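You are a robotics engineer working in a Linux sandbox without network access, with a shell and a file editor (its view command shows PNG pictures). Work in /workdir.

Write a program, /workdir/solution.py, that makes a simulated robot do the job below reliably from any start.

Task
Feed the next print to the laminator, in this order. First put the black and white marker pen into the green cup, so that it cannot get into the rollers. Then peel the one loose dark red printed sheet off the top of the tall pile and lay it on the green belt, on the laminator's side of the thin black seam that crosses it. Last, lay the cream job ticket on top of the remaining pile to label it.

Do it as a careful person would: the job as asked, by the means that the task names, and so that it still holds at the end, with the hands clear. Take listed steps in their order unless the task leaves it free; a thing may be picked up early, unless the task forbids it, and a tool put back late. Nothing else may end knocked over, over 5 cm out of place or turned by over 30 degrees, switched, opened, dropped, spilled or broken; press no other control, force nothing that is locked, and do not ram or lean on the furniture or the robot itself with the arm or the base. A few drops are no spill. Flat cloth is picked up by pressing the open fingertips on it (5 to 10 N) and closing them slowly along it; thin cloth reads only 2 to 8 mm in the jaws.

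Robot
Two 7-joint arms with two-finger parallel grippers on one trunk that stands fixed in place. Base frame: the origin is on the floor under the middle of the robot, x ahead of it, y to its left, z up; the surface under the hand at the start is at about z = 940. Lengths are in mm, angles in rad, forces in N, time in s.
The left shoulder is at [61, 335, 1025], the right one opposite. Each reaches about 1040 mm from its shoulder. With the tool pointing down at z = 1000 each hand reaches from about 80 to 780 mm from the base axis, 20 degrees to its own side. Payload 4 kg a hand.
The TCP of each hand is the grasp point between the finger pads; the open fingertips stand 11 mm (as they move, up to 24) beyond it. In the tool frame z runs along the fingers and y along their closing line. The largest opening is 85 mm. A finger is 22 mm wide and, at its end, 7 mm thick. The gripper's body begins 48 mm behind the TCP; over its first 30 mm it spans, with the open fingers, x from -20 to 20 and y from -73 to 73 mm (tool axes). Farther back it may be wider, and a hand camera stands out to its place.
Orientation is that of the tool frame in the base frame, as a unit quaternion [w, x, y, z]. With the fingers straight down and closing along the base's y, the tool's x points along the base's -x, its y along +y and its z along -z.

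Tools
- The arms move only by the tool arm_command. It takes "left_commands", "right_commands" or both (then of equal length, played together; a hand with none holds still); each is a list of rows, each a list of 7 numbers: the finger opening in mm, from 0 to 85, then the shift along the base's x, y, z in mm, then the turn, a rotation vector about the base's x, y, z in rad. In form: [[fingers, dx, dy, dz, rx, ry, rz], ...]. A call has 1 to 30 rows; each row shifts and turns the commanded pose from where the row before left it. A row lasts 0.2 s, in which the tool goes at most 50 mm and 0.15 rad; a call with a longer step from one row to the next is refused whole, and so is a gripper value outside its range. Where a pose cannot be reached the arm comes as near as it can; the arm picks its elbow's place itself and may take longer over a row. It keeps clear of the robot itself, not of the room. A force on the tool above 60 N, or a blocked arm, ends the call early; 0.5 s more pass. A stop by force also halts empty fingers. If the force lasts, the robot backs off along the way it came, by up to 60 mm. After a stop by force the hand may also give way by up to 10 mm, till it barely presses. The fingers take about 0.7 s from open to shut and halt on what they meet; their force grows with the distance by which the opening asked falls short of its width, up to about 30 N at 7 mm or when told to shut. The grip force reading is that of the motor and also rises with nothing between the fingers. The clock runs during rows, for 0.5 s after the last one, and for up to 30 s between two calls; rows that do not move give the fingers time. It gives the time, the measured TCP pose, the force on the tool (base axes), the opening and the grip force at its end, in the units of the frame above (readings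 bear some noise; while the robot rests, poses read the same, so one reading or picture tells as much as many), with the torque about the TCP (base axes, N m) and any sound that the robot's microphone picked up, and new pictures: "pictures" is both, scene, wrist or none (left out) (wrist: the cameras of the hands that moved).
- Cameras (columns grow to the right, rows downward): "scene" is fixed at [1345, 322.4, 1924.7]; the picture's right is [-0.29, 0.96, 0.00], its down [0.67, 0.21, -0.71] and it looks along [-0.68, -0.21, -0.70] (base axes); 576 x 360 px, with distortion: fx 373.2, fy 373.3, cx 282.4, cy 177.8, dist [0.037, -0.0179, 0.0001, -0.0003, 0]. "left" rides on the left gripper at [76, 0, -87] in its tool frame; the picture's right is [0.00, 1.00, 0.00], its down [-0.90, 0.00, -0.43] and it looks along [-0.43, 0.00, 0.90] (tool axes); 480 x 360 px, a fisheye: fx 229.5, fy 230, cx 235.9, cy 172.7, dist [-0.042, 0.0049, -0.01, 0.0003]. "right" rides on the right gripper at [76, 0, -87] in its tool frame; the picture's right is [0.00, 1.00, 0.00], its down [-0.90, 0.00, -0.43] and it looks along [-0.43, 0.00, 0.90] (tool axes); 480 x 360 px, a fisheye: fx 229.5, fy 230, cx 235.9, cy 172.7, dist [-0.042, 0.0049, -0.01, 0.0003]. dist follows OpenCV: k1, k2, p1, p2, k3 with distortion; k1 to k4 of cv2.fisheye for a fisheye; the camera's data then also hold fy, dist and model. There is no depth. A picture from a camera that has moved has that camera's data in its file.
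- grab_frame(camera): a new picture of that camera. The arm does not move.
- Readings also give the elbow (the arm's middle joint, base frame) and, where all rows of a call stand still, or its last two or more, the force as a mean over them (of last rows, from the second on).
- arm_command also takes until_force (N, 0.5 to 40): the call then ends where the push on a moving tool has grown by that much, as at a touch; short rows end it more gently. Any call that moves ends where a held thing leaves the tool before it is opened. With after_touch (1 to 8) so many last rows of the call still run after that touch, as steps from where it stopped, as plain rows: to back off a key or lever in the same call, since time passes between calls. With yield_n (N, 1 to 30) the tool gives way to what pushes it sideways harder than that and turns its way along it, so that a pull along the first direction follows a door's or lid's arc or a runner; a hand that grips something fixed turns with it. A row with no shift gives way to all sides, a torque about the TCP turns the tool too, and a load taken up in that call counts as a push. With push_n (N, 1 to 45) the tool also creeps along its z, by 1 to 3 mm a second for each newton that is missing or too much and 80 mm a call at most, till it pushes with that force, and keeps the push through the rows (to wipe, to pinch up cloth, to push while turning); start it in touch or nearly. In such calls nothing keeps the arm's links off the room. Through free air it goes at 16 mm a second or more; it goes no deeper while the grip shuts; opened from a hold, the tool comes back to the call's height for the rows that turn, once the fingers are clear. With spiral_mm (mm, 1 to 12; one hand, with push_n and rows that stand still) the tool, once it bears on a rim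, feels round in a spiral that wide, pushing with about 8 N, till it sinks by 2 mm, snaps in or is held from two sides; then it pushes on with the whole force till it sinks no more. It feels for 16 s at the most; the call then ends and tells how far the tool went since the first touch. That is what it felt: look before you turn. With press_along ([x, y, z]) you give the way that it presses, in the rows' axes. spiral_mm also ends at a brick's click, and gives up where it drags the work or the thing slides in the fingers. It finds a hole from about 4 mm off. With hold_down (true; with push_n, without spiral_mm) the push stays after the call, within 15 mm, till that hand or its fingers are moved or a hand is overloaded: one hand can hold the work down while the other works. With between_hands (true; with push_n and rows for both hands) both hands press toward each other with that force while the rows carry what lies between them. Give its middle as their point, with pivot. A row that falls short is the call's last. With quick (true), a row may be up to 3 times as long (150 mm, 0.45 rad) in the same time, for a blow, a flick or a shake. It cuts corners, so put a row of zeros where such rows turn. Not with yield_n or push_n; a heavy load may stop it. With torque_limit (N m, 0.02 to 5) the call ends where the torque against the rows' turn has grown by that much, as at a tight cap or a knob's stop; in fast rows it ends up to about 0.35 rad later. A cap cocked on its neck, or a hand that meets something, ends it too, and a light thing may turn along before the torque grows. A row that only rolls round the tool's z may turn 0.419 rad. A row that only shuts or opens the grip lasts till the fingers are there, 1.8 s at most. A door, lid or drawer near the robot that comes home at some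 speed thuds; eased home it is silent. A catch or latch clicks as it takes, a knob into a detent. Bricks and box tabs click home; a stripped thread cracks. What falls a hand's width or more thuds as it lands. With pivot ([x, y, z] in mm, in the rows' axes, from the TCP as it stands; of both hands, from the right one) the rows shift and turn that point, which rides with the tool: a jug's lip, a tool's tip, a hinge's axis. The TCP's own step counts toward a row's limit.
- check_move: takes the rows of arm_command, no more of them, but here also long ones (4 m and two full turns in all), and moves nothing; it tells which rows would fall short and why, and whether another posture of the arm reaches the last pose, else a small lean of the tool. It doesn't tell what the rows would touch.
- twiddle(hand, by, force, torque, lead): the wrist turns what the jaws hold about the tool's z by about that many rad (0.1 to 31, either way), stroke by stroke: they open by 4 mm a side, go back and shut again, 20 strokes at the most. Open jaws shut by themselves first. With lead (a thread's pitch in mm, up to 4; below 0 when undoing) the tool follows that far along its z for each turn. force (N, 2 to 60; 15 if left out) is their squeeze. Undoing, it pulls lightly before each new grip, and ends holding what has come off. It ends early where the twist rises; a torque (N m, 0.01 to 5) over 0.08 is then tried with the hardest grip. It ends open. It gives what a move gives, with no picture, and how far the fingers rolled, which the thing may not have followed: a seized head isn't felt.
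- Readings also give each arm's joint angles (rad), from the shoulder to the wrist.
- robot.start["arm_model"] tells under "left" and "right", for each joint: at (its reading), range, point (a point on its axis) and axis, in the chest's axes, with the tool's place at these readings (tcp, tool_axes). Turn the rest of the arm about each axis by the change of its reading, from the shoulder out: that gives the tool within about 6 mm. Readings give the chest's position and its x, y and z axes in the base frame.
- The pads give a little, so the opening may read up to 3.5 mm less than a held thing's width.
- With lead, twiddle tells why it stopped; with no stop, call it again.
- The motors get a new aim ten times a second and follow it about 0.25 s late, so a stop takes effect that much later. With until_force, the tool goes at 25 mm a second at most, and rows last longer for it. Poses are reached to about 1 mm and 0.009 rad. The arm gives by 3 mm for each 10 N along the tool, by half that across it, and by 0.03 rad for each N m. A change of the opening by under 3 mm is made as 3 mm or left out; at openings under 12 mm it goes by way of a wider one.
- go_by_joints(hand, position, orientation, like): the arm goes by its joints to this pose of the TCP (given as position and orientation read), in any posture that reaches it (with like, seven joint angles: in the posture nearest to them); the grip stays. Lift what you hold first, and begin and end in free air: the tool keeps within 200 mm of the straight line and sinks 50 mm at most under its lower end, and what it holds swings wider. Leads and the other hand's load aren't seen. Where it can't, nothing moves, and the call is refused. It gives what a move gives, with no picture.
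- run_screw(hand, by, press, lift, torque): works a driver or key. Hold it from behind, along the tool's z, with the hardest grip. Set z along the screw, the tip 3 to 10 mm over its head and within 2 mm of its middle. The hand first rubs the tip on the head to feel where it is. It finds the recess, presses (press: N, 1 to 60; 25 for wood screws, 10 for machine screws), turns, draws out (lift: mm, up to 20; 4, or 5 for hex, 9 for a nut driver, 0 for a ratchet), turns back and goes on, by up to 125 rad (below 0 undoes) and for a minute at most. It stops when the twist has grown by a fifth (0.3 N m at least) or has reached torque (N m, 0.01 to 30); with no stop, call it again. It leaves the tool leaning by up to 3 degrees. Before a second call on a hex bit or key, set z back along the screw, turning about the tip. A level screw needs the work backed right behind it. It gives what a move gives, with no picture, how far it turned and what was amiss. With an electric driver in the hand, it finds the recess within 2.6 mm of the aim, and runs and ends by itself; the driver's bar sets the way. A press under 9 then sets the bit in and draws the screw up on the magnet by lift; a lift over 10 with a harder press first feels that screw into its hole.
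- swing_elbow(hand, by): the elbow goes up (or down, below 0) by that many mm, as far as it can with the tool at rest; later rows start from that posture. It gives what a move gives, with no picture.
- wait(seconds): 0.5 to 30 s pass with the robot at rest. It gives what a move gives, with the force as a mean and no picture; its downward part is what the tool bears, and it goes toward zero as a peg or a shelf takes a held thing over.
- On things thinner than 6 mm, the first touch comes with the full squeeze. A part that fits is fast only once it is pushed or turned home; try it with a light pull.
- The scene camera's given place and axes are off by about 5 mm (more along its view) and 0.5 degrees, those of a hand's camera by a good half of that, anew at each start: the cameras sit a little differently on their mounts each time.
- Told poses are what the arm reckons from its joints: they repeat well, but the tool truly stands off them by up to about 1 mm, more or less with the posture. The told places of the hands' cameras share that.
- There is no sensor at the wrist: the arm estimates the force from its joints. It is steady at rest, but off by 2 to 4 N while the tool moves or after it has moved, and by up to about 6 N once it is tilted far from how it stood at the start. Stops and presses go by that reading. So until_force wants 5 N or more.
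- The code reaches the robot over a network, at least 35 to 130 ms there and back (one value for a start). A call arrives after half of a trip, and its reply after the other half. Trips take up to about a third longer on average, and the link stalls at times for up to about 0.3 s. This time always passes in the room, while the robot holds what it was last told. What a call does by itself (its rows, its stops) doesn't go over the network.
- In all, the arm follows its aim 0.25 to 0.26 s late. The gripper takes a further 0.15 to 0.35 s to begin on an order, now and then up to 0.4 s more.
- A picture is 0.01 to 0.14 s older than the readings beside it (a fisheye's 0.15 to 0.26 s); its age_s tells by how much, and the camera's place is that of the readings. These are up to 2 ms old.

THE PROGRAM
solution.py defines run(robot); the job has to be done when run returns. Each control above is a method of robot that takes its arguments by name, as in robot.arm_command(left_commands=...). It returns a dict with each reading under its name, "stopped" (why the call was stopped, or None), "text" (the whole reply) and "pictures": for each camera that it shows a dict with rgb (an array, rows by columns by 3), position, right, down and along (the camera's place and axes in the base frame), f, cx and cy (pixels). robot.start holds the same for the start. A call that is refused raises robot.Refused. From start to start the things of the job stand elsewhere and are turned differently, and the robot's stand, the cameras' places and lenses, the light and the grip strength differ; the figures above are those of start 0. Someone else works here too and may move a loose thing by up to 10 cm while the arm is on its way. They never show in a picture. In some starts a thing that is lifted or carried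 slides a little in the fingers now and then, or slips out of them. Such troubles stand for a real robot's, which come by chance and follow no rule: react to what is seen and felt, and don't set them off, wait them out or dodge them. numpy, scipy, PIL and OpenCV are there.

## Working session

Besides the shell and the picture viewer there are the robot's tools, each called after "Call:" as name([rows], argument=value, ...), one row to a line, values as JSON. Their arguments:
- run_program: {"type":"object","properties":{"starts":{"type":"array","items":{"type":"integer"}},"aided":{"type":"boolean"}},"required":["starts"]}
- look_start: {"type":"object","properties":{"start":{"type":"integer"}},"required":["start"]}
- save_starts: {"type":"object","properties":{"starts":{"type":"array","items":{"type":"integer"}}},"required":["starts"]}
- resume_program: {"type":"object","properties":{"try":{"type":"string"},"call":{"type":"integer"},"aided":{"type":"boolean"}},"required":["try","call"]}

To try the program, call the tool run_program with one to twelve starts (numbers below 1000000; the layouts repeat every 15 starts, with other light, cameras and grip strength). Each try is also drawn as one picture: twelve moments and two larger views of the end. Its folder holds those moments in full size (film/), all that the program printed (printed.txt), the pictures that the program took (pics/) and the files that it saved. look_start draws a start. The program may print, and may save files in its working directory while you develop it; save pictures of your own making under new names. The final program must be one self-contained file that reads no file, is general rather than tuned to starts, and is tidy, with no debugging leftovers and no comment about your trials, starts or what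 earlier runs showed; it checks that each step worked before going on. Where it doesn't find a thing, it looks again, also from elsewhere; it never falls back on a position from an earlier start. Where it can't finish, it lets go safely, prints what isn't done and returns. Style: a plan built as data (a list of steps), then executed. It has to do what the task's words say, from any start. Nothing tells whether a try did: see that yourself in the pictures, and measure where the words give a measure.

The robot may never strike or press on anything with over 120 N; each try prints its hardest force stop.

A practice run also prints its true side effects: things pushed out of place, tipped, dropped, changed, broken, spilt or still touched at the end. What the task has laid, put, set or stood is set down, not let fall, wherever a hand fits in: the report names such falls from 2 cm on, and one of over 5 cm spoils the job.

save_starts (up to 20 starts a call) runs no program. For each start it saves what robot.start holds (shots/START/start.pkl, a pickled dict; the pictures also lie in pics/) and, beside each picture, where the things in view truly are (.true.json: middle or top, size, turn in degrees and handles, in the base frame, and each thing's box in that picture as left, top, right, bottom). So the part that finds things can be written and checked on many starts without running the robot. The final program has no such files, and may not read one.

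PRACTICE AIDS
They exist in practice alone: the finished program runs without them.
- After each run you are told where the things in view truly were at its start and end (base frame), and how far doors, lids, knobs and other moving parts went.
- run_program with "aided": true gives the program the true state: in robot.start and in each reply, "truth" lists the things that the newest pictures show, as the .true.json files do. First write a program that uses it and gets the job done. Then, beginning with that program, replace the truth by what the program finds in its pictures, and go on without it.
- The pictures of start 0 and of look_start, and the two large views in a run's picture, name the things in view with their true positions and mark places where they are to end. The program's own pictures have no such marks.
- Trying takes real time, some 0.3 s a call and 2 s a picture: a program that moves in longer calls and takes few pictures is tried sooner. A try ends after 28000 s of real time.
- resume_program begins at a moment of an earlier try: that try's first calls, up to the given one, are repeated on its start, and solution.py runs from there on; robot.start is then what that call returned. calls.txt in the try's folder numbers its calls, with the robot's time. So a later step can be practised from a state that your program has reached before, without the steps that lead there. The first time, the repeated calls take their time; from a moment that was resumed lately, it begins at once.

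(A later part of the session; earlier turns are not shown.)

```bash
cd /workdir && ls -la . src dev runs && cat build.sh && cat src/a_base.py
```

```text
.:
total 80
drwxr-xr-x  8 agent agent  4096 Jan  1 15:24 .
drwxr-xr-x 22 root  root   4096 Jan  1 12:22 ..
-rwxr-xr-x  1 agent agent   301 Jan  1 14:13 build.sh
drwxr-xr-x  2 agent agent  4096 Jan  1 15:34 dev
drwxr-xr-x  2 agent agent  4096 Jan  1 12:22 pics
drwxr-xr-x 24 agent agent  4096 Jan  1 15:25 runs
drwxr-xr-x 17 agent agent  4096 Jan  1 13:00 shots
-rw-r--r--  1 agent agent 44861 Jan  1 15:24 solution.py
drwxr-xr-x  2 agent agent  4096 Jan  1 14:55 src
drwxr-xr-x  3 agent agent  4096 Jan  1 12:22 start0

dev:
total 16996
drwxr-xr-x 2 agent agent    4096 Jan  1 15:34 .
drwxr-xr-x 8 agent agent    4096 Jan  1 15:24 ..
-rw-r--r-- 1 agent agent 3560866 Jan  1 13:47 a.png
-rw-r--r-- 1 agent agent 2391947 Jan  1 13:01 b.png
-rw-r--r-- 1 agent agent    1846 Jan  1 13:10 cam.py
-rw-r--r-- 1 agent agent   39959 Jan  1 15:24 clean.py
-rw-r--r-- 1 agent agent    1428 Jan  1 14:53 dbg.py
-rw-r--r-- 1 agent agent    4892 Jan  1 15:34 devlog.py
-rw-r--r-- 1 agent agent     988 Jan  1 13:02 e1.py
-rw-r--r-- 1 agent agent     921 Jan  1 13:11 e2.py
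-rw-r--r-- 1 agent agent    1440 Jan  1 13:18 e3.py
-rw-r--r-- 1 agent agent    1897 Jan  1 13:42 e4.py
-rw-r--r-- 1 agent agent    4765 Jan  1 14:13 fake.py
-rw-r--r-- 1 agent agent    1662 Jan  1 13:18 kin0.py
-rw-r--r-- 1 agent agent    2994 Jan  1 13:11 lib0.py
-rw-r--r-- 1 agent agent     975 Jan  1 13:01 ls.py
-rw-r--r-- 1 agent agent     513 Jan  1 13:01 ls2.py
-rw-r--r-- 1 agent agent     659 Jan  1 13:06 mos.py
-rw-r--r-- 1 agent agent     724 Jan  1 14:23 poses.py
-rw-r--r-- 1 agent agent    1020 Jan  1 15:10 rep.py
-rw-r--r-- 1 agent agent 2860716 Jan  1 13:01 scene_0.png
-rw-r--r-- 1 agent agent 2411760 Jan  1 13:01 scene_12.png
-rw-r--r-- 1 agent agent 2928130 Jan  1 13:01 scene_4.png
-rw-r--r-- 1 agent agent 3101315 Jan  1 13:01 scene_8.png
-rw-r--r-- 1 agent agent     882 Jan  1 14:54 sh.py
-rw-r--r-- 1 agent agent    1151 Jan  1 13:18 t1.py
-rw-r--r-- 1 agent agent     862 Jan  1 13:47 t2.py
-rw-r--r-- 1 agent agent    1157 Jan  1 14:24 tk.py
-rw-r--r-- 1 agent agent     244 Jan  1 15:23 x1.py

runs:
total 96
drwxr-xr-x 24 agent agent 4096 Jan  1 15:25 .
drwxr-xr-x  8 agent agent 4096 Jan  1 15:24 ..
drwxr-xr-x  4 agent agent 4096 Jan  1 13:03 002_start0
drwxr-xr-x  4 agent agent 4096 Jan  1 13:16 003_start0
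drwxr-xr-x  4 agent agent 4096 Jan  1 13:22 004_start0
drwxr-xr-x  4 agent agent 4096 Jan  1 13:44 005_start0
drwxr-xr-x  4 agent agent 4096 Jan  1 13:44 005_start2
drwxr-xr-x  4 agent agent 4096 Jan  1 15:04 006_start0
drwxr-xr-x  4 agent agent 4096 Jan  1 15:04 006_start12
drwxr-xr-x  4 agent agent 4096 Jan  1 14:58 006_start2
drwxr-xr-x  4 agent agent 4096 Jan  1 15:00 006_start9
drwxr-xr-x  3 agent agent 4096 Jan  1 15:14 007_start2
drwxr-xr-x  3 agent agent 4096 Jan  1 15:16 008_start2
drwxr-xr-x  3 agent agent 4096 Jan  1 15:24 009_start2
drwxr-xr-x  4 agent agent 4096 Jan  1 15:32 010_start16
drwxr-xr-x  4 agent agent 4096 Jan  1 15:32 010_start17
drwxr-xr-x  4 agent agent 4096 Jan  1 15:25 010_start18
drwxr-xr-x  4 agent agent 4096 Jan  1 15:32 010_start19
drwxr-xr-x  4 agent agent 4096 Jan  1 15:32 010_start20
drwxr-xr-x  4 agent agent 4096 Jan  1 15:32 010_start21
drwxr-xr-x  4 agent agent 4096 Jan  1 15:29 010_start22
drwxr-xr-x  4 agent agent 4096 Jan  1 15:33 010_start23
drwxr-xr-x  4 agent agent 4096 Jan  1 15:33 010_start24
drwxr-xr-x  4 agent agent 4096 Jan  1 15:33 010_start25

src:
total 56
drwxr-xr-x 2 agent agent  4096 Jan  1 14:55 .
drwxr-xr-x 8 agent agent  4096 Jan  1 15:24 ..
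-rw-r--r-- 1 agent agent  4783 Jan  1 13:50 a_base.py
-rw-r--r-- 1 agent agent 15057 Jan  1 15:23 b_motion.py
-rw-r--r-- 1 agent agent   182 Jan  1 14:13 c_vision.py
-rw-r--r-- 1 agent agent 19937 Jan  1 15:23 d_steps.py
#!/bin/bash
# build.sh dev|final [extra]
cd /workdir
cat src/a_base.py src/b_motion.py src/c_vision.py src/d_steps.py > dev/clean.py
if [ "$1" = final ]; then cp dev/clean.py solution.py; else cat dev/clean.py dev/devlog.py $2 > solution.py; fi
python3 -m py_compile solution.py && rm -rf __pycache__
"""Feed the next print to the laminator.

The pen is taken by its end and stood in the cup. The sheet and the ticket are
slid part way over an edge and taken by their faces, so that neither is creased.
Lengths are in mm and headings in degrees, in the robot's base frame.
"""
import itertools
from collections import namedtuple

import cv2
import numpy as np
from scipy.optimize import minimize
from scipy.spatial.transform import Rotation

BENCH_Z = 940.0
PILE_Z = BENCH_Z + 220.0
BELT_WIDTH = 396.0
SHEET_SIZE = np.array([520.0, 370.0])
TICKET_SIZE = np.array([148.0, 105.0])
PEN_LENGTH, PEN_RADIUS = 135.0, 9.0
CUP_HEIGHT, CUP_FLOOR, CUP_FOOT, CUP_RIM = 150.0, 5.0, 30.0, 41.0
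BOTTLE_HEIGHT, BOTTLE_RADIUS = 236.0, 34.0
PAD_HALF_WIDTH = 11.0
UP = np.array([0.0, 0.0, 1.0])


class Trouble(Exception):
    """An attempt did not work out; the message says what was seen or felt."""


# ---------------------------------------------------------------- geometry

def toward(heading):
    """The level unit vector with this heading."""
    return np.array([np.cos(np.radians(heading)), np.sin(np.radians(heading)), 0.0])


def heading_of(vector):
    return float(np.degrees(np.arctan2(vector[1], vector[0])))


def wrap(degrees, period=360.0):
    return (degrees + period / 2) % period - period / 2


def turn(axis, degrees):
    return Rotation.from_rotvec(np.radians(degrees) * np.asarray(axis, float)).as_matrix()


def tool_axes(heading, dip, roll=0.0):
    """Fingers pointing along heading, dip degrees below the level.

    Roll 0 has the camera underneath, 180 on top; at +-90 one finger is above the other.
    """
    return turn(UP, heading) @ turn([0, 1, 0], dip - 90) @ np.diag([-1.0, 1.0, -1.0]) @ turn(UP, roll)


def tip_reach(opening):
    """How far the fingertips stand beyond the TCP at this opening."""
    return np.sqrt(57.15 ** 2 - (opening / 2 - 5.5) ** 2) - 32.5


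class Pose(namedtuple("Pose", "position axes")):
    """A pose of the tool."""

    @classmethod
    def placing(cls, tool_point, target, axes):
        """The pose with these axes that has a point of the tool at the target."""
        return cls(np.asarray(target, float) - axes @ np.asarray(tool_point, float), axes)

    def point(self, tool_point):
        return self.position + np.asarray(tool_point, float) @ self.axes.T

    def shifted(self, shift):
        return Pose(self.position + shift, self.axes)

    def carried(self, source, target):
        """The pose after it has moved a held thing from one place to another."""
        spin = turn(UP, target.heading - source.heading)
        return Pose(target.centre + spin @ (self.position - source.centre), spin @ self.axes)


class Place(namedtuple("Place", "centre heading")):
    """Where a thing lies or stands, and which way it points."""

    def point(self, ahead=0.0, left=0.0, up=0.0):
        return self.centre + ahead * toward(self.heading) + left * toward(self.heading + 90) + up * UP

    def local(self, points):
        return (np.asarray(points, float) - self.centre) @ turn(UP, self.heading)

    def corners(self, size):
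        return np.array([self.point(a * size[0] / 2, b * size[1] / 2)
                         for a, b in ((1, 1), (-1, 1), (-1, -1), (1, -1))])

    def distance(self, other):
        return float(np.linalg.norm((self.centre - other.centre)[:2]))


def place_at(x, y, z, heading=0.0):
    return Place(np.array([x, y, z], float), float(heading))


def steps_between(start, end, stride, swing):
    """Number of equal steps from pose to pose, with the shift and the turn of one step."""
    shift = end.position - start.position
    spin = Rotation.from_matrix(end.axes @ start.axes.T).as_rotvec()
    count = int(max(1, np.ceil(np.linalg.norm(shift) / stride), np.ceil(np.linalg.norm(spin) / swing)))
    return count, shift / count, spin / count


class Solid(namedtuple("Solid", "place half radius top")):
    """An upright box with rounded vertical edges, standing on the floor."""

    @classmethod
    def post(cls, centre, radius, top):
        return cls(place_at(centre[0], centre[1], 0), np.zeros(2), radius, top)

    @classmethod
    def box(cls, frame, ahead, left, top):
        """A box that spans these two ranges of a place's own axes."""
        middle = Place(frame.point(np.mean(ahead), np.mean(left)), frame.heading)
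        return cls(middle, np.array([np.ptp(ahead), np.ptp(left)]) / 2, 0.0, top)

    def distance(self, points):
        excess = np.abs(self.place.local(points)[..., :2]) - self.half
        beside = np.linalg.norm(np.maximum(excess, 0), axis=-1) + np.minimum(excess.max(-1), 0) - self.radius
        above = points[..., 2] - self.top
        return np.hypot(np.maximum(beside, 0), np.maximum(above, 0)) + np.minimum(np.maximum(beside, above), 0)
```

```bash
cd /workdir && cat src/b_motion.py src/c_vision.py
```

```text
# ---------------------------------------------------------------- arms

NO_LOAD = np.zeros((0, 4))
ROBOT_HEAD = np.array([[20.0, 0.0, 1680.0, 135.0]])
LEAST_CLEARANCE, GOOD_CLEARANCE = 8.0, 45.0
LEAST_MARGIN, GOOD_MARGIN = 0.04, 0.35
GOOD_ENOUGH = 0.6


def gripper_spheres(opening):
    """The gripper as spheres (x, y, z, radius) in the tool frame; the first six are the fingers."""
    half, tip = opening / 2, tip_reach(opening)
    pairs = [(half + 4, tip - 11, 12), (half + 8, tip - 32, 14), (half + 18, tip - 54, 16),
             (48 + opening / 8, -68 - opening / 5, 16)]
    return np.array([[0, side * y, z, radius] for y, z, radius in pairs for side in (1, -1)]
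                    + [[0, 0, -62, 28], [0, 0, -104, 43], [70, 0, -100, 22], [48, 0, -165, 34]], float)


class Arm:
    """The kinematic model of one arm; every method takes a batch of postures."""

    def __init__(self, model, chest):
        self.reference = np.array(model["at"])
        self.low, self.high = np.array(model["range"]).T
        self.points = np.array(model["point"]) + chest
        self.directions = np.array(model["axis"]) / np.linalg.norm(model["axis"], axis=1, keepdims=True)
        self.tcp = np.array(model["tcp"]) + chest
        self.axes = Rotation.from_matrix(np.array(model["tool_axes"]).T).as_matrix()
        self.shoulder = self.points[1]
        self.crosses = np.array([np.cross(np.eye(3), d) for d in self.directions])

    def forward(self, postures):
        """TCP, tool axes, and a point and direction for each joint."""
        postures = np.atleast_2d(postures)
        spin, shift = np.tile(np.eye(3), (len(postures), 1, 1)), np.zeros((len(postures), 3))
        points, directions = [], []
        for joint, cross in enumerate(self.crosses):
            angle = (postures[:, joint] - self.reference[joint])[:, None, None]
            points.append(spin @ self.points[joint] + shift)
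            directions.append(spin @ self.directions[joint])
            spin = spin @ (np.eye(3) + np.sin(angle) * cross + (1 - np.cos(angle)) * (cross @ cross))
            shift = points[-1] - spin @ self.points[joint]
        return spin @ self.tcp + shift, spin @ self.axes, np.stack(points, 1), np.stack(directions, 1)

    def solve(self, pose, postures, rounds=8):
        """Move each posture to the pose with the least joint motion; also tells which arrived."""
        postures = np.atleast_2d(postures)
        for _ in range(rounds):
            tcp, axes, points, directions = self.forward(postures)
            error = np.c_[(pose.position - tcp) / 300,
                          Rotation.from_matrix(pose.axes @ axes.transpose(0, 2, 1)).as_rotvec()]
            miss = np.linalg.norm(error, axis=1)
            if miss.max() < 1e-3:
                break
            effect = np.concatenate([np.cross(directions, tcp[:, None] - points) / 300, directions], 2)
            gram = effect.transpose(0, 2, 1) @ effect + 2e-3 * np.eye(6)
            change = (effect @ np.linalg.solve(gram, error[..., None]))[..., 0]
            change *= np.minimum(1, 0.5 / (np.abs(change).max(1, keepdims=True) + 1e-9))
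            postures = np.clip(postures + change, self.low, self.high)
        return postures, miss < 3e-3

    def postures(self, pose):
        """A spread of the postures that reach a pose."""
        seeds = np.random.default_rng(0).uniform(self.low, self.high, (240, 7))
        postures, arrived = self.solve(pose, seeds, 30)
        return postures[arrived]

    def in_range(self, pose):
        """A quick test of whether the wrist could be where this pose needs it."""
        forearm, upper_arm = (np.linalg.norm(self.points[a] - self.points[b]) for a, b in ((5, 3), (3, 1)))
        wrist = pose.point([0, 0, -np.linalg.norm(self.tcp - self.points[5])])
        return np.linalg.norm(wrist - self.shoulder) < forearm + upper_arm

    def margin(self, postures):
        return np.minimum(postures - self.low, self.high - postures).min(-1)

    def spheres(self, postures, tool_spheres):
        """Centres and radii of spheres that cover the arm; the first five are its upper arm."""
        tcp, axes, points, _ = self.forward(postures)
        flange = tcp - 150 * axes[:, :, 2]
        links = [(points[:, 1], points[:, 3], np.linspace(0.2, 0.84, 5), [50] * 5),
                 (points[:, 3], points[:, 5], np.linspace(0, 1, 6), [64, 50, 48, 48, 48, 58]),
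                 (points[:, 5], flange, np.linspace(0.33, 1, 3), [50, 48, 48])]
        centres = [a[:, None] + (b - a)[:, None] * share[:, None] for a, b, share, _ in links]
        centres.append(tcp[:, None] + tool_spheres[:, :3] @ axes.transpose(0, 2, 1))
        return np.concatenate(centres, 1), np.concatenate([link[3] for link in links] + [tool_spheres[:, 3]])


class Hand:
    """One arm of the robot: plans its moves clear of the room and carries them out."""

    def __init__(self, cell, side):
        self.cell, self.side = cell, side
        self.arm = Arm(cell.robot.start["arm_model"][side], np.array(cell.robot.start["chest position"]))
        self.opening = min(85.0, self.width)
        self.load, self.way_back = NO_LOAD, None

    def reading(self, name):
        return np.array(self.cell.reply[f"{self.side}_{name}"], float)

    @property
    def pose(self):
        return Pose(self.reading("position"), Rotation.from_quat(np.roll(self.reading("orientation"), -1)).as_matrix())

    @property
    def posture(self):
        return self.reading("joint angles")

    @property
    def width(self):
        return float(self.reading("width"))

    def outward(self, point):
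        """The heading from this arm's shoulder to a point."""
        return heading_of(point - self.arm.shoulder)

    def body(self):
        """The arm as it stands, as spheres (x, y, z, radius)."""
        centres, radii = self.arm.spheres(self.posture, gripper_spheres(self.opening))
        return np.c_[centres[0], radii]

    def clearance(self, postures, working, opening=None):
        """The least gap to the room and the robot. At work, the fingers and their load may touch."""
        gripper = gripper_spheres(self.opening if opening is None else opening)
        centres, radii = self.arm.spheres(postures, gripper[6:] if working else np.r_[gripper, self.load])
        gaps = [(solid.distance(centres) - radii).min(1) for solid in self.cell.solids.values()]
        for hand in self.cell.hands:
            base = Solid.post(hand.arm.shoulder, 55, hand.arm.shoulder[2] + 55)
            gaps.append((base.distance(centres[:, 5:]) - radii[5:]).min(1))
        others = np.concatenate([ROBOT_HEAD] + [hand.body() for hand in self.cell.hands if hand is not self])
        gaps += [(np.linalg.norm(centres - other[:3], axis=2) - radii - other[3]).min(1) - 10 for other in others]
        gaps += [(np.linalg.norm(centres[:, 12:] - centres[:, [i]], axis=2) - radii[12:] - radii[i]).min(1)
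                 for i in range(3)]
        return np.min(gaps, 0)

    def rate(self, postures, route, opening=None, free_legs=0):
        """How well each posture follows a route, from 0 (barely) to 1; below 0 where it can't.

        Along the first free_legs the fingers and their load have to keep clear as well.
        """
        postures = np.atleast_2d(postures)
        alive, quality = np.arange(len(postures)), np.ones(len(postures))
        for leg, (start, end) in enumerate(zip(route, route[1:] or route)):
            count, shift, spin = steps_between(start, end, 25, 0.15)
            for step in range(1, count + 1):
                pose = Pose(start.position + step * shift, Rotation.from_rotvec(step * spin).as_matrix() @ start.axes)
                postures, arrived = self.arm.solve(pose, postures)
                gap = self.clearance(postures, leg >= free_legs, opening)
                gap = (gap - LEAST_CLEARANCE) / (GOOD_CLEARANCE - LEAST_CLEARANCE)
                margin = (self.arm.margin(postures) - LEAST_MARGIN) / (GOOD_MARGIN - LEAST_MARGIN)
                quality[alive] = np.minimum(quality[alive], np.where(arrived, np.minimum(gap, margin), -1))
                postures, alive = postures[quality[alive] >= 0], alive[quality[alive] >= 0]
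                if not len(alive):
                    return quality
        return quality

    def options(self, route, opening=None):
        """The postures in which to begin a route, the best first, and the best one's quality."""
        if not all(self.arm.in_range(pose) for pose in route):
            return [], -1.0
        postures = self.arm.postures(route[0])
        if not len(postures):
            return [], -1.0
        quality = self.rate(postures, route, opening)
        order = np.argsort(0.08 * np.linalg.norm(postures - self.posture, axis=1) - quality)
        return [postures[i] for i in order if quality[i] >= max(0, quality.max() - 0.3)], quality.max()

    def choose(self, candidates, route_of, opening=None, enough=GOOD_ENOUGH):
        """The first candidate whose route is good enough, else the best feasible one, else None."""
        best, best_quality = None, 0.0
        for candidate in candidates:
            quality = self.options(route_of(candidate), opening)[1]
            if quality >= enough:
                return candidate
            if quality > best_quality:
                best, best_quality = candidate, quality
        return best

    def enter(self, route, opening=None):
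        """Go through free air to the start of a route, in a posture that can follow all of it."""
        if opening is not None:
            self.set_opening(opening)
        postures, best = self.options(route)
        direct = self.rate(self.posture, [self.pose] + route, free_legs=1)[0]
        if direct >= 0 and direct >= min(GOOD_ENOUGH, best - 0.1):
            return self.move(route[:1])
        for posture in postures[:12]:
            path = self.joint_path(posture)
            if path:
                return self.follow(path)
        if direct < 0:
            raise Trouble(f"the {self.side} arm has no clear way there")
        return self.move(route[:1])

    def joint_path(self, goal):
        """Postures that lead to the goal by straight joint moves through free air, or None."""
        start = self.posture
        ends = np.array([start, goal])
        near_end = np.minimum(self.clearance(ends, False) - 3, 35)
        floor = self.arm.forward(ends)[0][:, 2].min() - 25
        share = np.linspace(0, 1, 25)[:, None]
        scatter = np.random.default_rng(1).normal(size=(500, 7)) * np.linspace(0, 0.9, 500)[:, None]
        anchors = start + (goal - start) * np.resize([0.5, 0.15, 0.85], 500)[:, None]
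        vias = np.clip(anchors + scatter, self.arm.low + 0.1, self.arm.high - 0.1)
        vias = vias[self.clearance(vias, False) > near_end.min()]
        vias = vias[np.argsort(np.linalg.norm(vias - start, axis=1) + np.linalg.norm(vias - goal, axis=1))]
        for path in [[goal]] + [[via, goal] for via in vias]:
            samples = np.concatenate([a + share * (b - a) for a, b in zip([start] + path, path)])
            needed = np.min([gap + 40 * np.abs(samples - end).max(1) for gap, end in zip(near_end, ends)], 0)
            if (self.arm.forward(samples)[0][:, 2].min() > floor
                    and np.all(self.clearance(samples, False) >= np.minimum(needed, 35))):
                return path
        return None

    def follow(self, path):
        """Run a joint path in hops short enough for the arm to keep to it."""
        for start, end in zip([self.posture] + path, path):
            hops = int(np.ceil(np.abs(end - start)[:6].max() / 1.2 + 1e-6))
            for posture in np.linspace(start, end, hops + 1)[1:]:
                self.hop(posture, 3)

    def hop(self, posture, splits):
        """Go to a posture by the joints; a hop that is refused is halved, and in the end made in a line."""
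        pose = Pose(*(value[0] for value in self.arm.forward(posture)[:2]))
        try:
            self.cell.call("go_by_joints", hand=self.side, position=pose.position.tolist(), like=posture.tolist(),
                           orientation=np.roll(Rotation.from_matrix(pose.axes).as_quat(), 1).tolist())
        except Trouble:
            if not splits:
                return self.move([pose])
            self.hop((self.posture + posture) / 2, splits - 1)
            self.hop(posture, splits - 1)
        return self.check_reply()

    def check_reply(self):
        if self.cell.reply["stopped"]:
            raise Trouble(self.cell.reply["stopped"])

    def send(self, rows, **options):
        rows = [[self.opening, *map(float, row)] for row in rows]
        for first in range(0, len(rows), 30):
            self.cell.call("arm_command", **{f"{self.side}_commands": rows[first:first + 30]}, **options)
            if self.cell.reply["stopped"]:
                break

    def rows(self, route, stride):
        rows = []
        for start, end in zip([self.pose] + route, route):
            count, shift, spin = steps_between(start, end, stride, min(0.14, stride / 200))
            rows += [np.r_[shift, spin]] * count
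        return rows

    def move(self, route, stride=35):
        """Move along straight lines through the poses of a route and come to rest."""
        self.send(self.rows(route, stride) + [np.zeros(6)])
        self.check_reply()
        miss = np.linalg.norm(self.pose.position - route[-1].position)
        if miss > 12:
            raise Trouble(f"the {self.side} hand ended {miss:.0f} mm from its aim")

    def set_opening(self, opening):
        if opening != self.opening:
            self.opening = float(opening)
            self.send([np.zeros(6)] * 3)

    def feel_down(self, pose, slack=7.0):
        """Go down until the hand touches, which is expected at this pose."""
        self.move([pose.shifted((slack + 4) * UP)], 20)
        for force in (5, 8):
            self.send(self.rows([pose.shifted(-(slack + 8) * UP)], 4), until_force=force)
            if not self.cell.reply["stopped"]:
                raise Trouble("no surface was felt")
            if self.pose.position[2] < pose.position[2] + slack:
                return
        raise Trouble("the fingers met something above the surface")

    def slide(self, route, stride=12):
        """Slide what lies under the fingertips along a level route, with a light push."""
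        level = [Pose(np.r_[pose.position[:2], self.pose.position[2]], pose.axes) for pose in route]
        self.send([np.zeros(6)] * 3 + self.rows(level, stride), push_n=6, press_along=[0, 0, -1])
        self.check_reply()

    def rise(self, height):
        """Lift the TCP straight up to a height, leaning the tool outward as far as the wrist needs."""
        pose = self.pose
        if pose.position[2] < height:
            tops = [Pose(np.r_[pose.position[:2], height], turn(toward(self.outward(pose.position) - 90), lean) @ pose.axes)
                    for lean in (0, 15, 30, 45)]
            self.move([max(tops, key=lambda top: min(self.rate(self.posture, [pose, top])[0], GOOD_ENOUGH))])


# ---------------------------------------------------------------- vision

class View:
    def __init__(self, picture, bodies):
        self.picture, self.bodies = picture, bodies
```

```bash
cd /workdir && cat src/d_steps.py
```

```text
# ---------------------------------------------------------------- the cell

TRAVEL_Z = 1270.0
HAND_CAMERA = np.array([76.0, 0.0, -87.0])
CLEAR_SIGHT = np.array([-0.21, 0.0, 0.98])
PARKED = {"left": Pose(np.array([280.0, 450.0, 1340.0]), tool_axes(0, 52, 180)),
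          "right": Pose(np.array([220.0, -330.0, 1320.0]), tool_axes(10, 55, 180))}
OVERVIEWS = [("right", PARKED["right"]),
             ("left", Pose(np.array([340.0, 130.0, 1300.0]), tool_axes(-20, 55, 180))),
             ("left", PARKED["left"]),
             ("right", Pose(np.array([350.0, -170.0, 1290.0]), tool_axes(15, 55, 180)))]


class Cell:
    """The robot's link, its two hands, and what is known of the bench."""

    def __init__(self, robot):
        self.robot, self.reply = robot, robot.start
        self.left, self.right = self.hands = Hand(self, "left"), Hand(self, "right")
        self.solids = {"mast": Solid.post([0, 0], 28, 1800)}
        self.belt = self.pile = self.cup = self.pen = self.sheet = self.ticket = None
        self.bench_edge = None

    def call(self, control, **arguments):
        try:
            self.reply = getattr(self.robot, control)(**arguments)
        except self.robot.Refused as refusal:
            raise Trouble(f"{control} was refused: {refusal}") from refusal

    def view(self, picture):
        return View(picture, np.concatenate([hand.body() for hand in self.hands]))

    def look(self, hand):
        hand.send([np.zeros(6)], pictures="wrist")
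        return self.view(self.reply["pictures"][hand.side])

    def look_from_scene(self):
        return self.view(self.robot.grab_frame(camera="scene")["pictures"]["scene"])

    def look_at(self, hand, point, distance, steepest=35.0):
        """A view of a point from about this far, at most this many degrees off the vertical."""
        outward = hand.outward(point)
        axes = [tool_axes(outward + swing, dip, roll) for swing in (0, -40, 40)
                for dip in (90, 75, 60, 45) for roll in (0, 90, -90, 180)]
        axes = [a for a in axes if -(a @ CLEAR_SIGHT)[2] > np.cos(np.radians(steepest))]
        axes.sort(key=lambda a: Rotation.from_matrix(a @ hand.pose.axes.T).magnitude())
        poses = [Pose.placing(HAND_CAMERA + distance * CLEAR_SIGHT, point, a) for a in axes]
        pose = hand.choose(poses, lambda pose: [pose])
        if pose is None:
            raise Trouble(f"the {hand.side} hand has no place to look from")
        hand.enter([pose])
        return self.look(hand)

    def park(self, hand):
        if np.linalg.norm(hand.pose.position - PARKED[hand.side].position) > 20:
            hand.enter([PARKED[hand.side]])

    def search(self, name, finder, views, spots):
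        """What the finder sees in the views, else in further views of the spots and of the scene."""
        found = finder(views) if views else None
        for hand, point in spots:
            if found is None:
                views = views + [self.look_at(hand, point, 400, 50)]
                found = finder(views[-1:]) or finder(views)
        found = found or finder(views + [self.look_from_scene()])
        if found is None:
            raise Trouble(f"the {name} is not to be seen")
        return found

    def belt_spots(self):
        return [(self.right, self.belt.point(*spot)) for spot in ((200, 200), (350, 50), (50, 50), (350, 330))]

    def note_cup(self, cup):
        self.cup = cup
        self.solids["cup"] = Solid.post(cup.centre, CUP_RIM + 4, BENCH_Z + CUP_HEIGHT)

    def drag(self, hand, thing, stops, spots, opening, relocate):
        """Slide a flat thing under two fingertips through a series of places.

        The fingertips press on one of the spots, given in the thing's own axes. Just
        before they do, relocate(view) has to confirm that the thing is still there.
        """
        def route(candidate):
            spot, swing, dip, roll = candidate
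            target = thing.point(*spot)
            press = touching(target, tool_axes(hand.outward(target) + swing, dip, roll), opening)
            slides = [press.carried(thing, stop) for stop in stops]
            return [press.shifted(70 * UP), press] + slides + [slides[-1].shifted(70 * UP)]

        choice = hand.choose(itertools.product(spots, (0, 40, -40), (75, 90, 60), (180, 0)), route, opening)
        if choice is None:
            raise Trouble(f"the {hand.side} hand cannot slide it from there")
        hand.enter(route(choice), opening)
        seen = relocate(self.look(hand))
        if seen is None or seen.distance(thing) > 25 or abs(wrap(seen.heading - thing.heading, 180)) > 15:
            raise Trouble("it no longer lies where it was seen")
        thing = Place(seen.centre, thing.heading + wrap(seen.heading - thing.heading, 180))
        _, press, *slides, above = route(choice)
        hand.feel_down(press)
        hand.slide(slides)
        hand.move([above])


def touching(target, axes, opening):
    """The pose with these axes whose fingertips' lowest edge is at the target."""
    side = 0.0 if abs(axes[2, 0]) < 0.05 else -np.sign(axes[2, 0])
    return Pose.placing([side * PAD_HALF_WIDTH, 0, tip_reach(opening)], target, axes)


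def grip(hand, least, most):
    """Shut the fingers, and make sure that something of the right thickness is between them."""
    hand.set_opening(0)
    if not least <= hand.width <= most:
        raise Trouble(f"the fingers shut to {hand.width:.1f} mm")


# ---------------------------------------------------------------- the survey

def raise_hands(cell):
    for hand in cell.hands:
        hand.rise(TRAVEL_Z)


def map_bench(cell):
    """Find the pile, the belt, the cup and the bottle, and set up the room that the arms avoid."""
    cell.solids["bench"] = Solid.box(place_at(0, 0, 0), (150, 2000), (-2000, 2000), PILE_Z + 20)
    views = []
    for side, pose in OVERVIEWS:
        hand = getattr(cell, side)
        hand.enter([pose])
        views.append(cell.look(hand))

    def spots(hand, *points):
        return [(hand, np.array(point, float)) for point in points]

    left_side = spots(cell.left, (500, 450, PILE_Z), (450, 300, PILE_Z))
    right_side = spots(cell.right, (450, -200, 1100), (550, -400, 1100), (550, 0, 1100))
    cell.pile = cell.sheet = cell.search("pile", lambda v: find_sheet(v, PILE_Z), views, left_side)
    cell.belt = belt = cell.search("belt", lambda v: find_belt(v, cell.pile), views, right_side)
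    cell.bench_edge = cell.search("bench's edge", lambda v: find_bench_edge(v, belt), views, right_side)
    bottle = cell.search("bottle", lambda v: find_bottle(v, belt), views, right_side)
    cell.note_cup(cell.search("cup", lambda v: find_cup(v, belt), views, right_side))
    cell.pen = find_pen(views, cell.pile)
    cell.solids.update(
        bench=Solid.box(cell.bench_edge, (0, 2000), (-2000, 2000), BENCH_Z),
        pile=Solid.box(cell.pile, (-262, 295), (-188, 188), PILE_Z),
        bottle=Solid.post(bottle.centre, BOTTLE_RADIUS + 6, BENCH_Z + BOTTLE_HEIGHT - 45),
        bottle_neck=Solid.post(bottle.centre, 26, BENCH_Z + BOTTLE_HEIGHT),
        small_things=Solid.box(belt, (300, 700), (-900, -55), BENCH_Z + 33),
        spray_and_lever=Solid.box(belt, (480, 700), (-900, -45), BENCH_Z + 275),
        laminator=Solid.box(belt, (640, 1200), (-900, 900), BENCH_Z + 800))


# ---------------------------------------------------------------- the pen

PEN_DIP, PEN_BITE, PEN_OPENING, PEN_LEAN = 40.0, 16.0, 40.0, 11.0


def pen_routes(hand, pen, along, heading, dip, roll):
    """Hover, touch and lift for a grip on the pen, that far along it from its middle."""
    target = pen.point(along, 0, -PEN_RADIUS)
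    press = touching(target, tool_axes(heading, dip, roll), PEN_OPENING)
    return [press.shifted(60 * UP), press, press.shifted(70 * UP)]


def end_grip(cell, pen, sense):
    """The route for a slanting grip on one end, from which the pen can be stood upright."""
    return pen_routes(cell.right, pen, -sense * (PEN_LENGTH / 2 - PEN_BITE),
                      pen.heading + (0 if sense > 0 else 180), PEN_DIP, 180)


def choose_end(cell, pen):
    return cell.right.choose((1, -1), lambda sense: end_grip(cell, pen, sense), PEN_OPENING)


def locate_pen(cell):
    if cell.pen is None:
        cell.pen = cell.search("pen", lambda views: find_pen(views, cell.pile), [], cell.belt_spots())


def pick_pen(cell, hand, route_of):
    """Hover over the pen, look at it closely, and take it."""
    expected, cell.pen = cell.pen, None
    hand.enter(route_of(expected), PEN_OPENING)
    cell.pen = pen = find_pen([cell.look(hand)], cell.pile)
    if pen is None or pen.distance(expected) > 20 or abs(wrap(pen.heading - expected.heading)) > 12:
        raise Trouble("the pen no longer lies where it was seen")
    cell.pen = None
    press, lifted = route_of(pen)[1:3]
    hand.feel_down(press, 5)
    hand.move([hand.pose.shifted(3 * UP)])
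    grip(hand, 12, 23)
    along = [pen.point(share * PEN_LENGTH / 2) for share in np.linspace(-1, 1, 7)]
    hand.load = np.c_[(along - hand.pose.position) @ hand.pose.axes, np.full(7, PEN_RADIUS + 3)]
    hand.way_back = [lifted, hand.pose]
    hand.move([lifted], 20)
    return pen


def bring_pen_into_reach(cell):
    """Lay the pen down anew if neither of its ends can be taken as it lies."""
    pen = cell.pen
    if choose_end(cell, pen) is not None:
        return
    spot = cell.belt.point(90, 170, PEN_RADIUS)

    def route(hand, candidate, pen):
        swing, dip, roll, skew = candidate
        hover, press, lifted = pen_routes(hand, pen, 0, pen.heading + swing, dip, roll)
        goal = Place(spot, pen.heading + wrap(cell.right.outward(spot) + skew - pen.heading, 180))
        return [hover, press, lifted, lifted.carried(pen, goal), press.carried(pen, goal), lifted.carried(pen, goal)]

    for hand in (cell.right, cell.left):
        candidates = [(swing, dip, roll, skew) for dip in (90, 75, 60, 45) for swing in (0, 180)
                      for roll in (0, 180) for skew in (0, -25)]
        choice = hand.choose(candidates, lambda candidate: route(hand, candidate, pen), PEN_OPENING)
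        if choice is not None:
            break
    else:
        raise Trouble("neither hand can reach the pen")
    cell.park(cell.left if hand is cell.right else cell.right)
    pen = pick_pen(cell, hand, lambda pen: route(hand, choice, pen))
    *_, above, down, away = route(hand, choice, pen)
    hand.move([above], 25)
    hand.feel_down(down.shifted(3 * UP))
    hand.load = NO_LOAD
    hand.set_opening(PEN_OPENING)
    hand.move([away])
    cell.pen = find_pen([cell.look(hand)], cell.pile)
    cell.park(cell.left)
    locate_pen(cell)


def take_pen(cell):
    sense = choose_end(cell, cell.pen)
    if sense is None:
        raise Trouble("neither end of the pen can be taken")
    pick_pen(cell, cell.right, lambda pen: end_grip(cell, pen, sense))


def stand_pen_in_cup(cell):
    hand = cell.right

    def route(heading):
        near, tip = sorted(hand.load[[0, -1], :3], key=np.linalg.norm)
        slant = np.degrees(np.arctan2(*(tip - near)[[0, 2]]))
        axes = tool_axes(heading, 90 - slant + PEN_LEAN)
        cup = Place(cell.cup.centre, heading)
        stops = [cup.point(0, 0, CUP_HEIGHT + 25), cup.point(-4, 0, 60), cup.point(-10, 0, CUP_FLOOR + 7)]
        poses = [Pose.placing(tip, stop, axes) for stop in stops]
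        return poses + [poses[-1].shifted(70 * UP)]

    for _ in range(3):
        outward = hand.outward(cell.cup.centre)
        heading = hand.choose([outward + swing for swing in (0, -30, 30, -60, 60, -90, 90, -120, 120)], route, 20)
        if heading is None:
            raise Trouble("there is no way into the cup")
        hand.enter(route(heading))
        view, expected = cell.look(hand), cell.cup
        cell.note_cup(cell.search("cup", lambda views: find_cup(views, cell.belt), [view], []))
        if cell.cup.distance(expected) < 15:
            break
    else:
        raise Trouble("the cup does not stay in one place")
    above, halfway, bottom, away = route(heading)
    hand.move([above, halfway], 20)
    hand.send(hand.rows([bottom], 5), until_force=5)
    hand.load = NO_LOAD
    hand.set_opening(30)
    hand.move([away], 15)


def pen_is_in_cup(cell):
    view = cell.look_at(cell.right, cell.cup.point(up=CUP_HEIGHT), 230, 20)
    cup = find_cup([view], cell.belt)
    if cup is None:
        return False
    cell.note_cup(cup)
    return cup_holds_pen(view, cup)


# ---------------------------------------------------------------- the papers

PAPER_OPENING = 30.0
SHEET_OVERHANG, TICKET_OVERHANG, EDGE_GAP = 48.0, 44.0, 10.0
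# Share of the way to the belt, height above the belt, and slope of the held edge.
PEEL = [(0.0, 260, 20), (0.39, 250, 10), (0.69, 180, 5), (0.84, 140, 25), (0.98, 72, 38), (1.0, 45, 42)]


def take_by_faces(hand, route):
    """Move the open fingers above and below an overhanging edge, and shut them."""
    hand.enter(route, PAPER_OPENING)
    hand.move(route[1:2], 12)
    grip(hand, 0.6, 6)


def let_paper_go(hand, route):
    hand.load = NO_LOAD
    hand.set_opening(18)
    hand.move(route, 15)


def sheet_goal(cell):
    return Place(cell.belt.point(SHEET_SIZE[0] / 2 + 50, BELT_WIDTH / 2), cell.belt.heading)


def slide_sheet_over_edge(cell):
    """With the left fingertips, slide the top sheet until its side overhangs the belt."""
    goal = Place(cell.pile.point(0, -SHEET_OVERHANG), cell.pile.heading)

    def relocate(view):
        return find_sheet([view], PILE_Z)

    cell.drag(cell.left, cell.sheet, [goal], [(-110, 0), (-160, 0)], 70, relocate)
    cell.park(cell.left)
    cell.sheet = cell.search("sheet", lambda views: find_sheet(views, PILE_Z), [cell.look(cell.left)], [])
    if cell.sheet.distance(goal) > 15:
        raise Trouble("the sheet did not slide with the fingers")


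def peel_sheet_onto_belt(cell):
    hand, sheet = cell.right, cell.sheet
    overhang = -cell.pile.local(sheet.centre)[1]
    depth = min(overhang - EDGE_GAP, 38) - tip_reach(0)

    def route(candidate):
        steep, along, skew, roll = candidate
        goal = sheet_goal(cell)
        hold = Pose(sheet.point(along, depth - SHEET_SIZE[1] / 2), tool_axes(sheet.heading + 90 + skew, 5, roll))
        end = hold.carried(sheet, goal).shifted(9 * steep * toward(goal.heading + 90))
        poses = [hold.shifted(-55 * hold.axes[:, 2] * [1, 1, 0]), hold]
        for share, height, slope in PEEL:
            position = hold.position + share * (end.position - hold.position)
            slope *= 1 + (steep - 1) * share
            axes = turn(toward(goal.heading), -slope) @ turn(UP, share * (goal.heading - sheet.heading)) @ hold.axes
            poses.append(Pose(np.r_[position[:2], BENCH_Z + height], axes))
        back = poses[-1].shifted(-42 * poses[-1].axes[:, 2])
        return poses + [back, back.shifted(30 * UP + 15 * toward(goal.heading + 120))]

    candidates = itertools.product((1.0, 1.3), (0, 50, -50, -100), (-15, 0, -30), (-90, 90))
    choice = hand.choose(candidates, route, PAPER_OPENING, 0.15)
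    if choice is None:
        raise Trouble("there is no way from the pile to the belt")
    poses = route(choice)
    take_by_faces(hand, poses)
    hand.move(poses[2:-2], 15)
    let_paper_go(hand, poses[-2:])


def sheet_is_on_belt(cell):
    goal = sheet_goal(cell)
    sheet = find_sheet([cell.look_at(cell.right, goal.point(-60), 480, 40)], BENCH_Z)
    return sheet is not None and sheet.distance(goal) < 20


def locate_ticket(cell):
    spots = [(cell.right, cell.bench_edge.point(150, left)) for left in (-100, -350, 150)]
    cell.ticket = cell.search("ticket", lambda views: find_ticket(views, BENCH_Z), [], spots)


def slide_ticket_over_edge(cell):
    """Slide the ticket to the free stretch of the bench's edge beside the right arm."""
    hand, edge = cell.right, cell.bench_edge
    ticket = Place(cell.ticket.centre, edge.heading + wrap(cell.ticket.heading - edge.heading, 180))
    left = edge.local(hand.arm.shoulder)[1] - 240
    goal = Place(edge.point(TICKET_SIZE[0] / 2 - TICKET_OVERHANG, left), edge.heading)
    stops = [Place(edge.point(115, left + 80), edge.heading), goal]
    cell.drag(hand, ticket, stops, [(22, 0)], 45, lambda view: find_ticket([view], BENCH_Z))
    seen = cell.search("ticket", lambda views: find_ticket(views, BENCH_Z), [cell.look(hand)], [(hand, goal.centre)])
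    cell.ticket = Place(seen.centre, edge.heading + wrap(seen.heading - edge.heading, 180))
    if seen.distance(goal) > 15:
        raise Trouble("the ticket did not slide with the fingers")


def carry_ticket_to_pile(cell):
    hand, ticket, edge = cell.right, cell.ticket, cell.bench_edge
    across = edge.local(ticket.point(-TICKET_SIZE[0] / 2))[1]

    def route(candidate):
        skew, roll, spot = candidate
        hold = Pose.placing([0, 0, tip_reach(0)], edge.point(-EDGE_GAP - 0.2 * skew, across),
                            tool_axes(edge.heading + skew, 8, roll))
        target = cell.pile.point(*spot, 28)
        heading = hand.outward(target)
        down = Pose(target, tool_axes(heading, 35, roll))
        back = down.shifted(-42 * toward(heading) + 8 * UP)
        return [hold.shifted(-55 * hold.axes[:, 2] * [1, 1, 0]), hold,
                Pose(hold.position + 70 * toward(edge.heading) + 110 * UP, tool_axes(edge.heading + skew, 35, roll)),
                Pose(edge.point(110, -120, 250), tool_axes(edge.heading + 50, 45, roll)),
                Pose(edge.point(130, 150, 320), tool_axes(edge.heading + 55, 40, roll)),
                down.shifted(110 * UP - 100 * toward(heading)), down.shifted(70 * UP - 20 * toward(heading)),
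                down, back, back.shifted(60 * UP)]

    choice = hand.choose(itertools.product((30, 15), (-90, 90), ((-90, -90), (-130, -100))), route, 18)
    if choice is None:
        raise Trouble("there is no way from the ticket's edge to the pile")
    poses = route(choice)
    take_by_faces(hand, poses)
    hand.move(poses[2:3], 15)
    hand.move(poses[3:-3], 28)
    hand.move(poses[-3:-2], 12)
    let_paper_go(hand, poses[-2:])


def ticket_is_on_pile(cell):
    cell.park(cell.right)
    ticket = find_ticket([cell.look(cell.left)], PILE_Z)
    return ticket is not None and np.all(np.abs(cell.pile.local(ticket.corners(TICKET_SIZE))[:, :2]) < SHEET_SIZE / 2)


# ---------------------------------------------------------------- the plan

Step = namedtuple("Step", "aim actions check attempts")

PLAN = [
    Step("survey the bench", [raise_hands, map_bench], lambda cell: True, 2),
    Step("put the marker pen into the cup",
         [locate_pen, bring_pen_into_reach, take_pen, stand_pen_in_cup], pen_is_in_cup, 4),
    Step("lay the printed sheet on the belt", [slide_sheet_over_edge, peel_sheet_onto_belt], sheet_is_on_belt, 1),
    Step("lay the job ticket on the pile",
         [locate_ticket, slide_ticket_over_edge, carry_ticket_to_pile], ticket_is_on_pile, 2),
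]


def free_hands(cell):
    for hand in cell.hands:
        if hand.opening == 0 and hand.width > 0.6 and hand.way_back:
            hand.enter(hand.way_back)
            hand.send(hand.rows(hand.way_back[1:], 8), until_force=5)
        hand.load, hand.way_back = NO_LOAD, None
        hand.set_opening(max(hand.opening, 30))
        hand.rise(min(hand.pose.position[2] + 60, TRAVEL_Z))
        cell.park(hand)


def carry_out(cell, step):
    for _ in range(step.attempts):
        try:
            for action in step.actions:
                action(cell)
            if step.check(cell):
                return True
            raise Trouble("the check afterwards failed")
        except Trouble as trouble:
            print(f"{step.aim}: {trouble}")
            free_hands(cell)
    return False


def run(robot):
    cell = Cell(robot)
    for index, step in enumerate(PLAN):
        if not carry_out(cell, step):
            print("Not done:", "; ".join(rest.aim for rest in PLAN[index:]))
            return
        print("Done:", step.aim)
```

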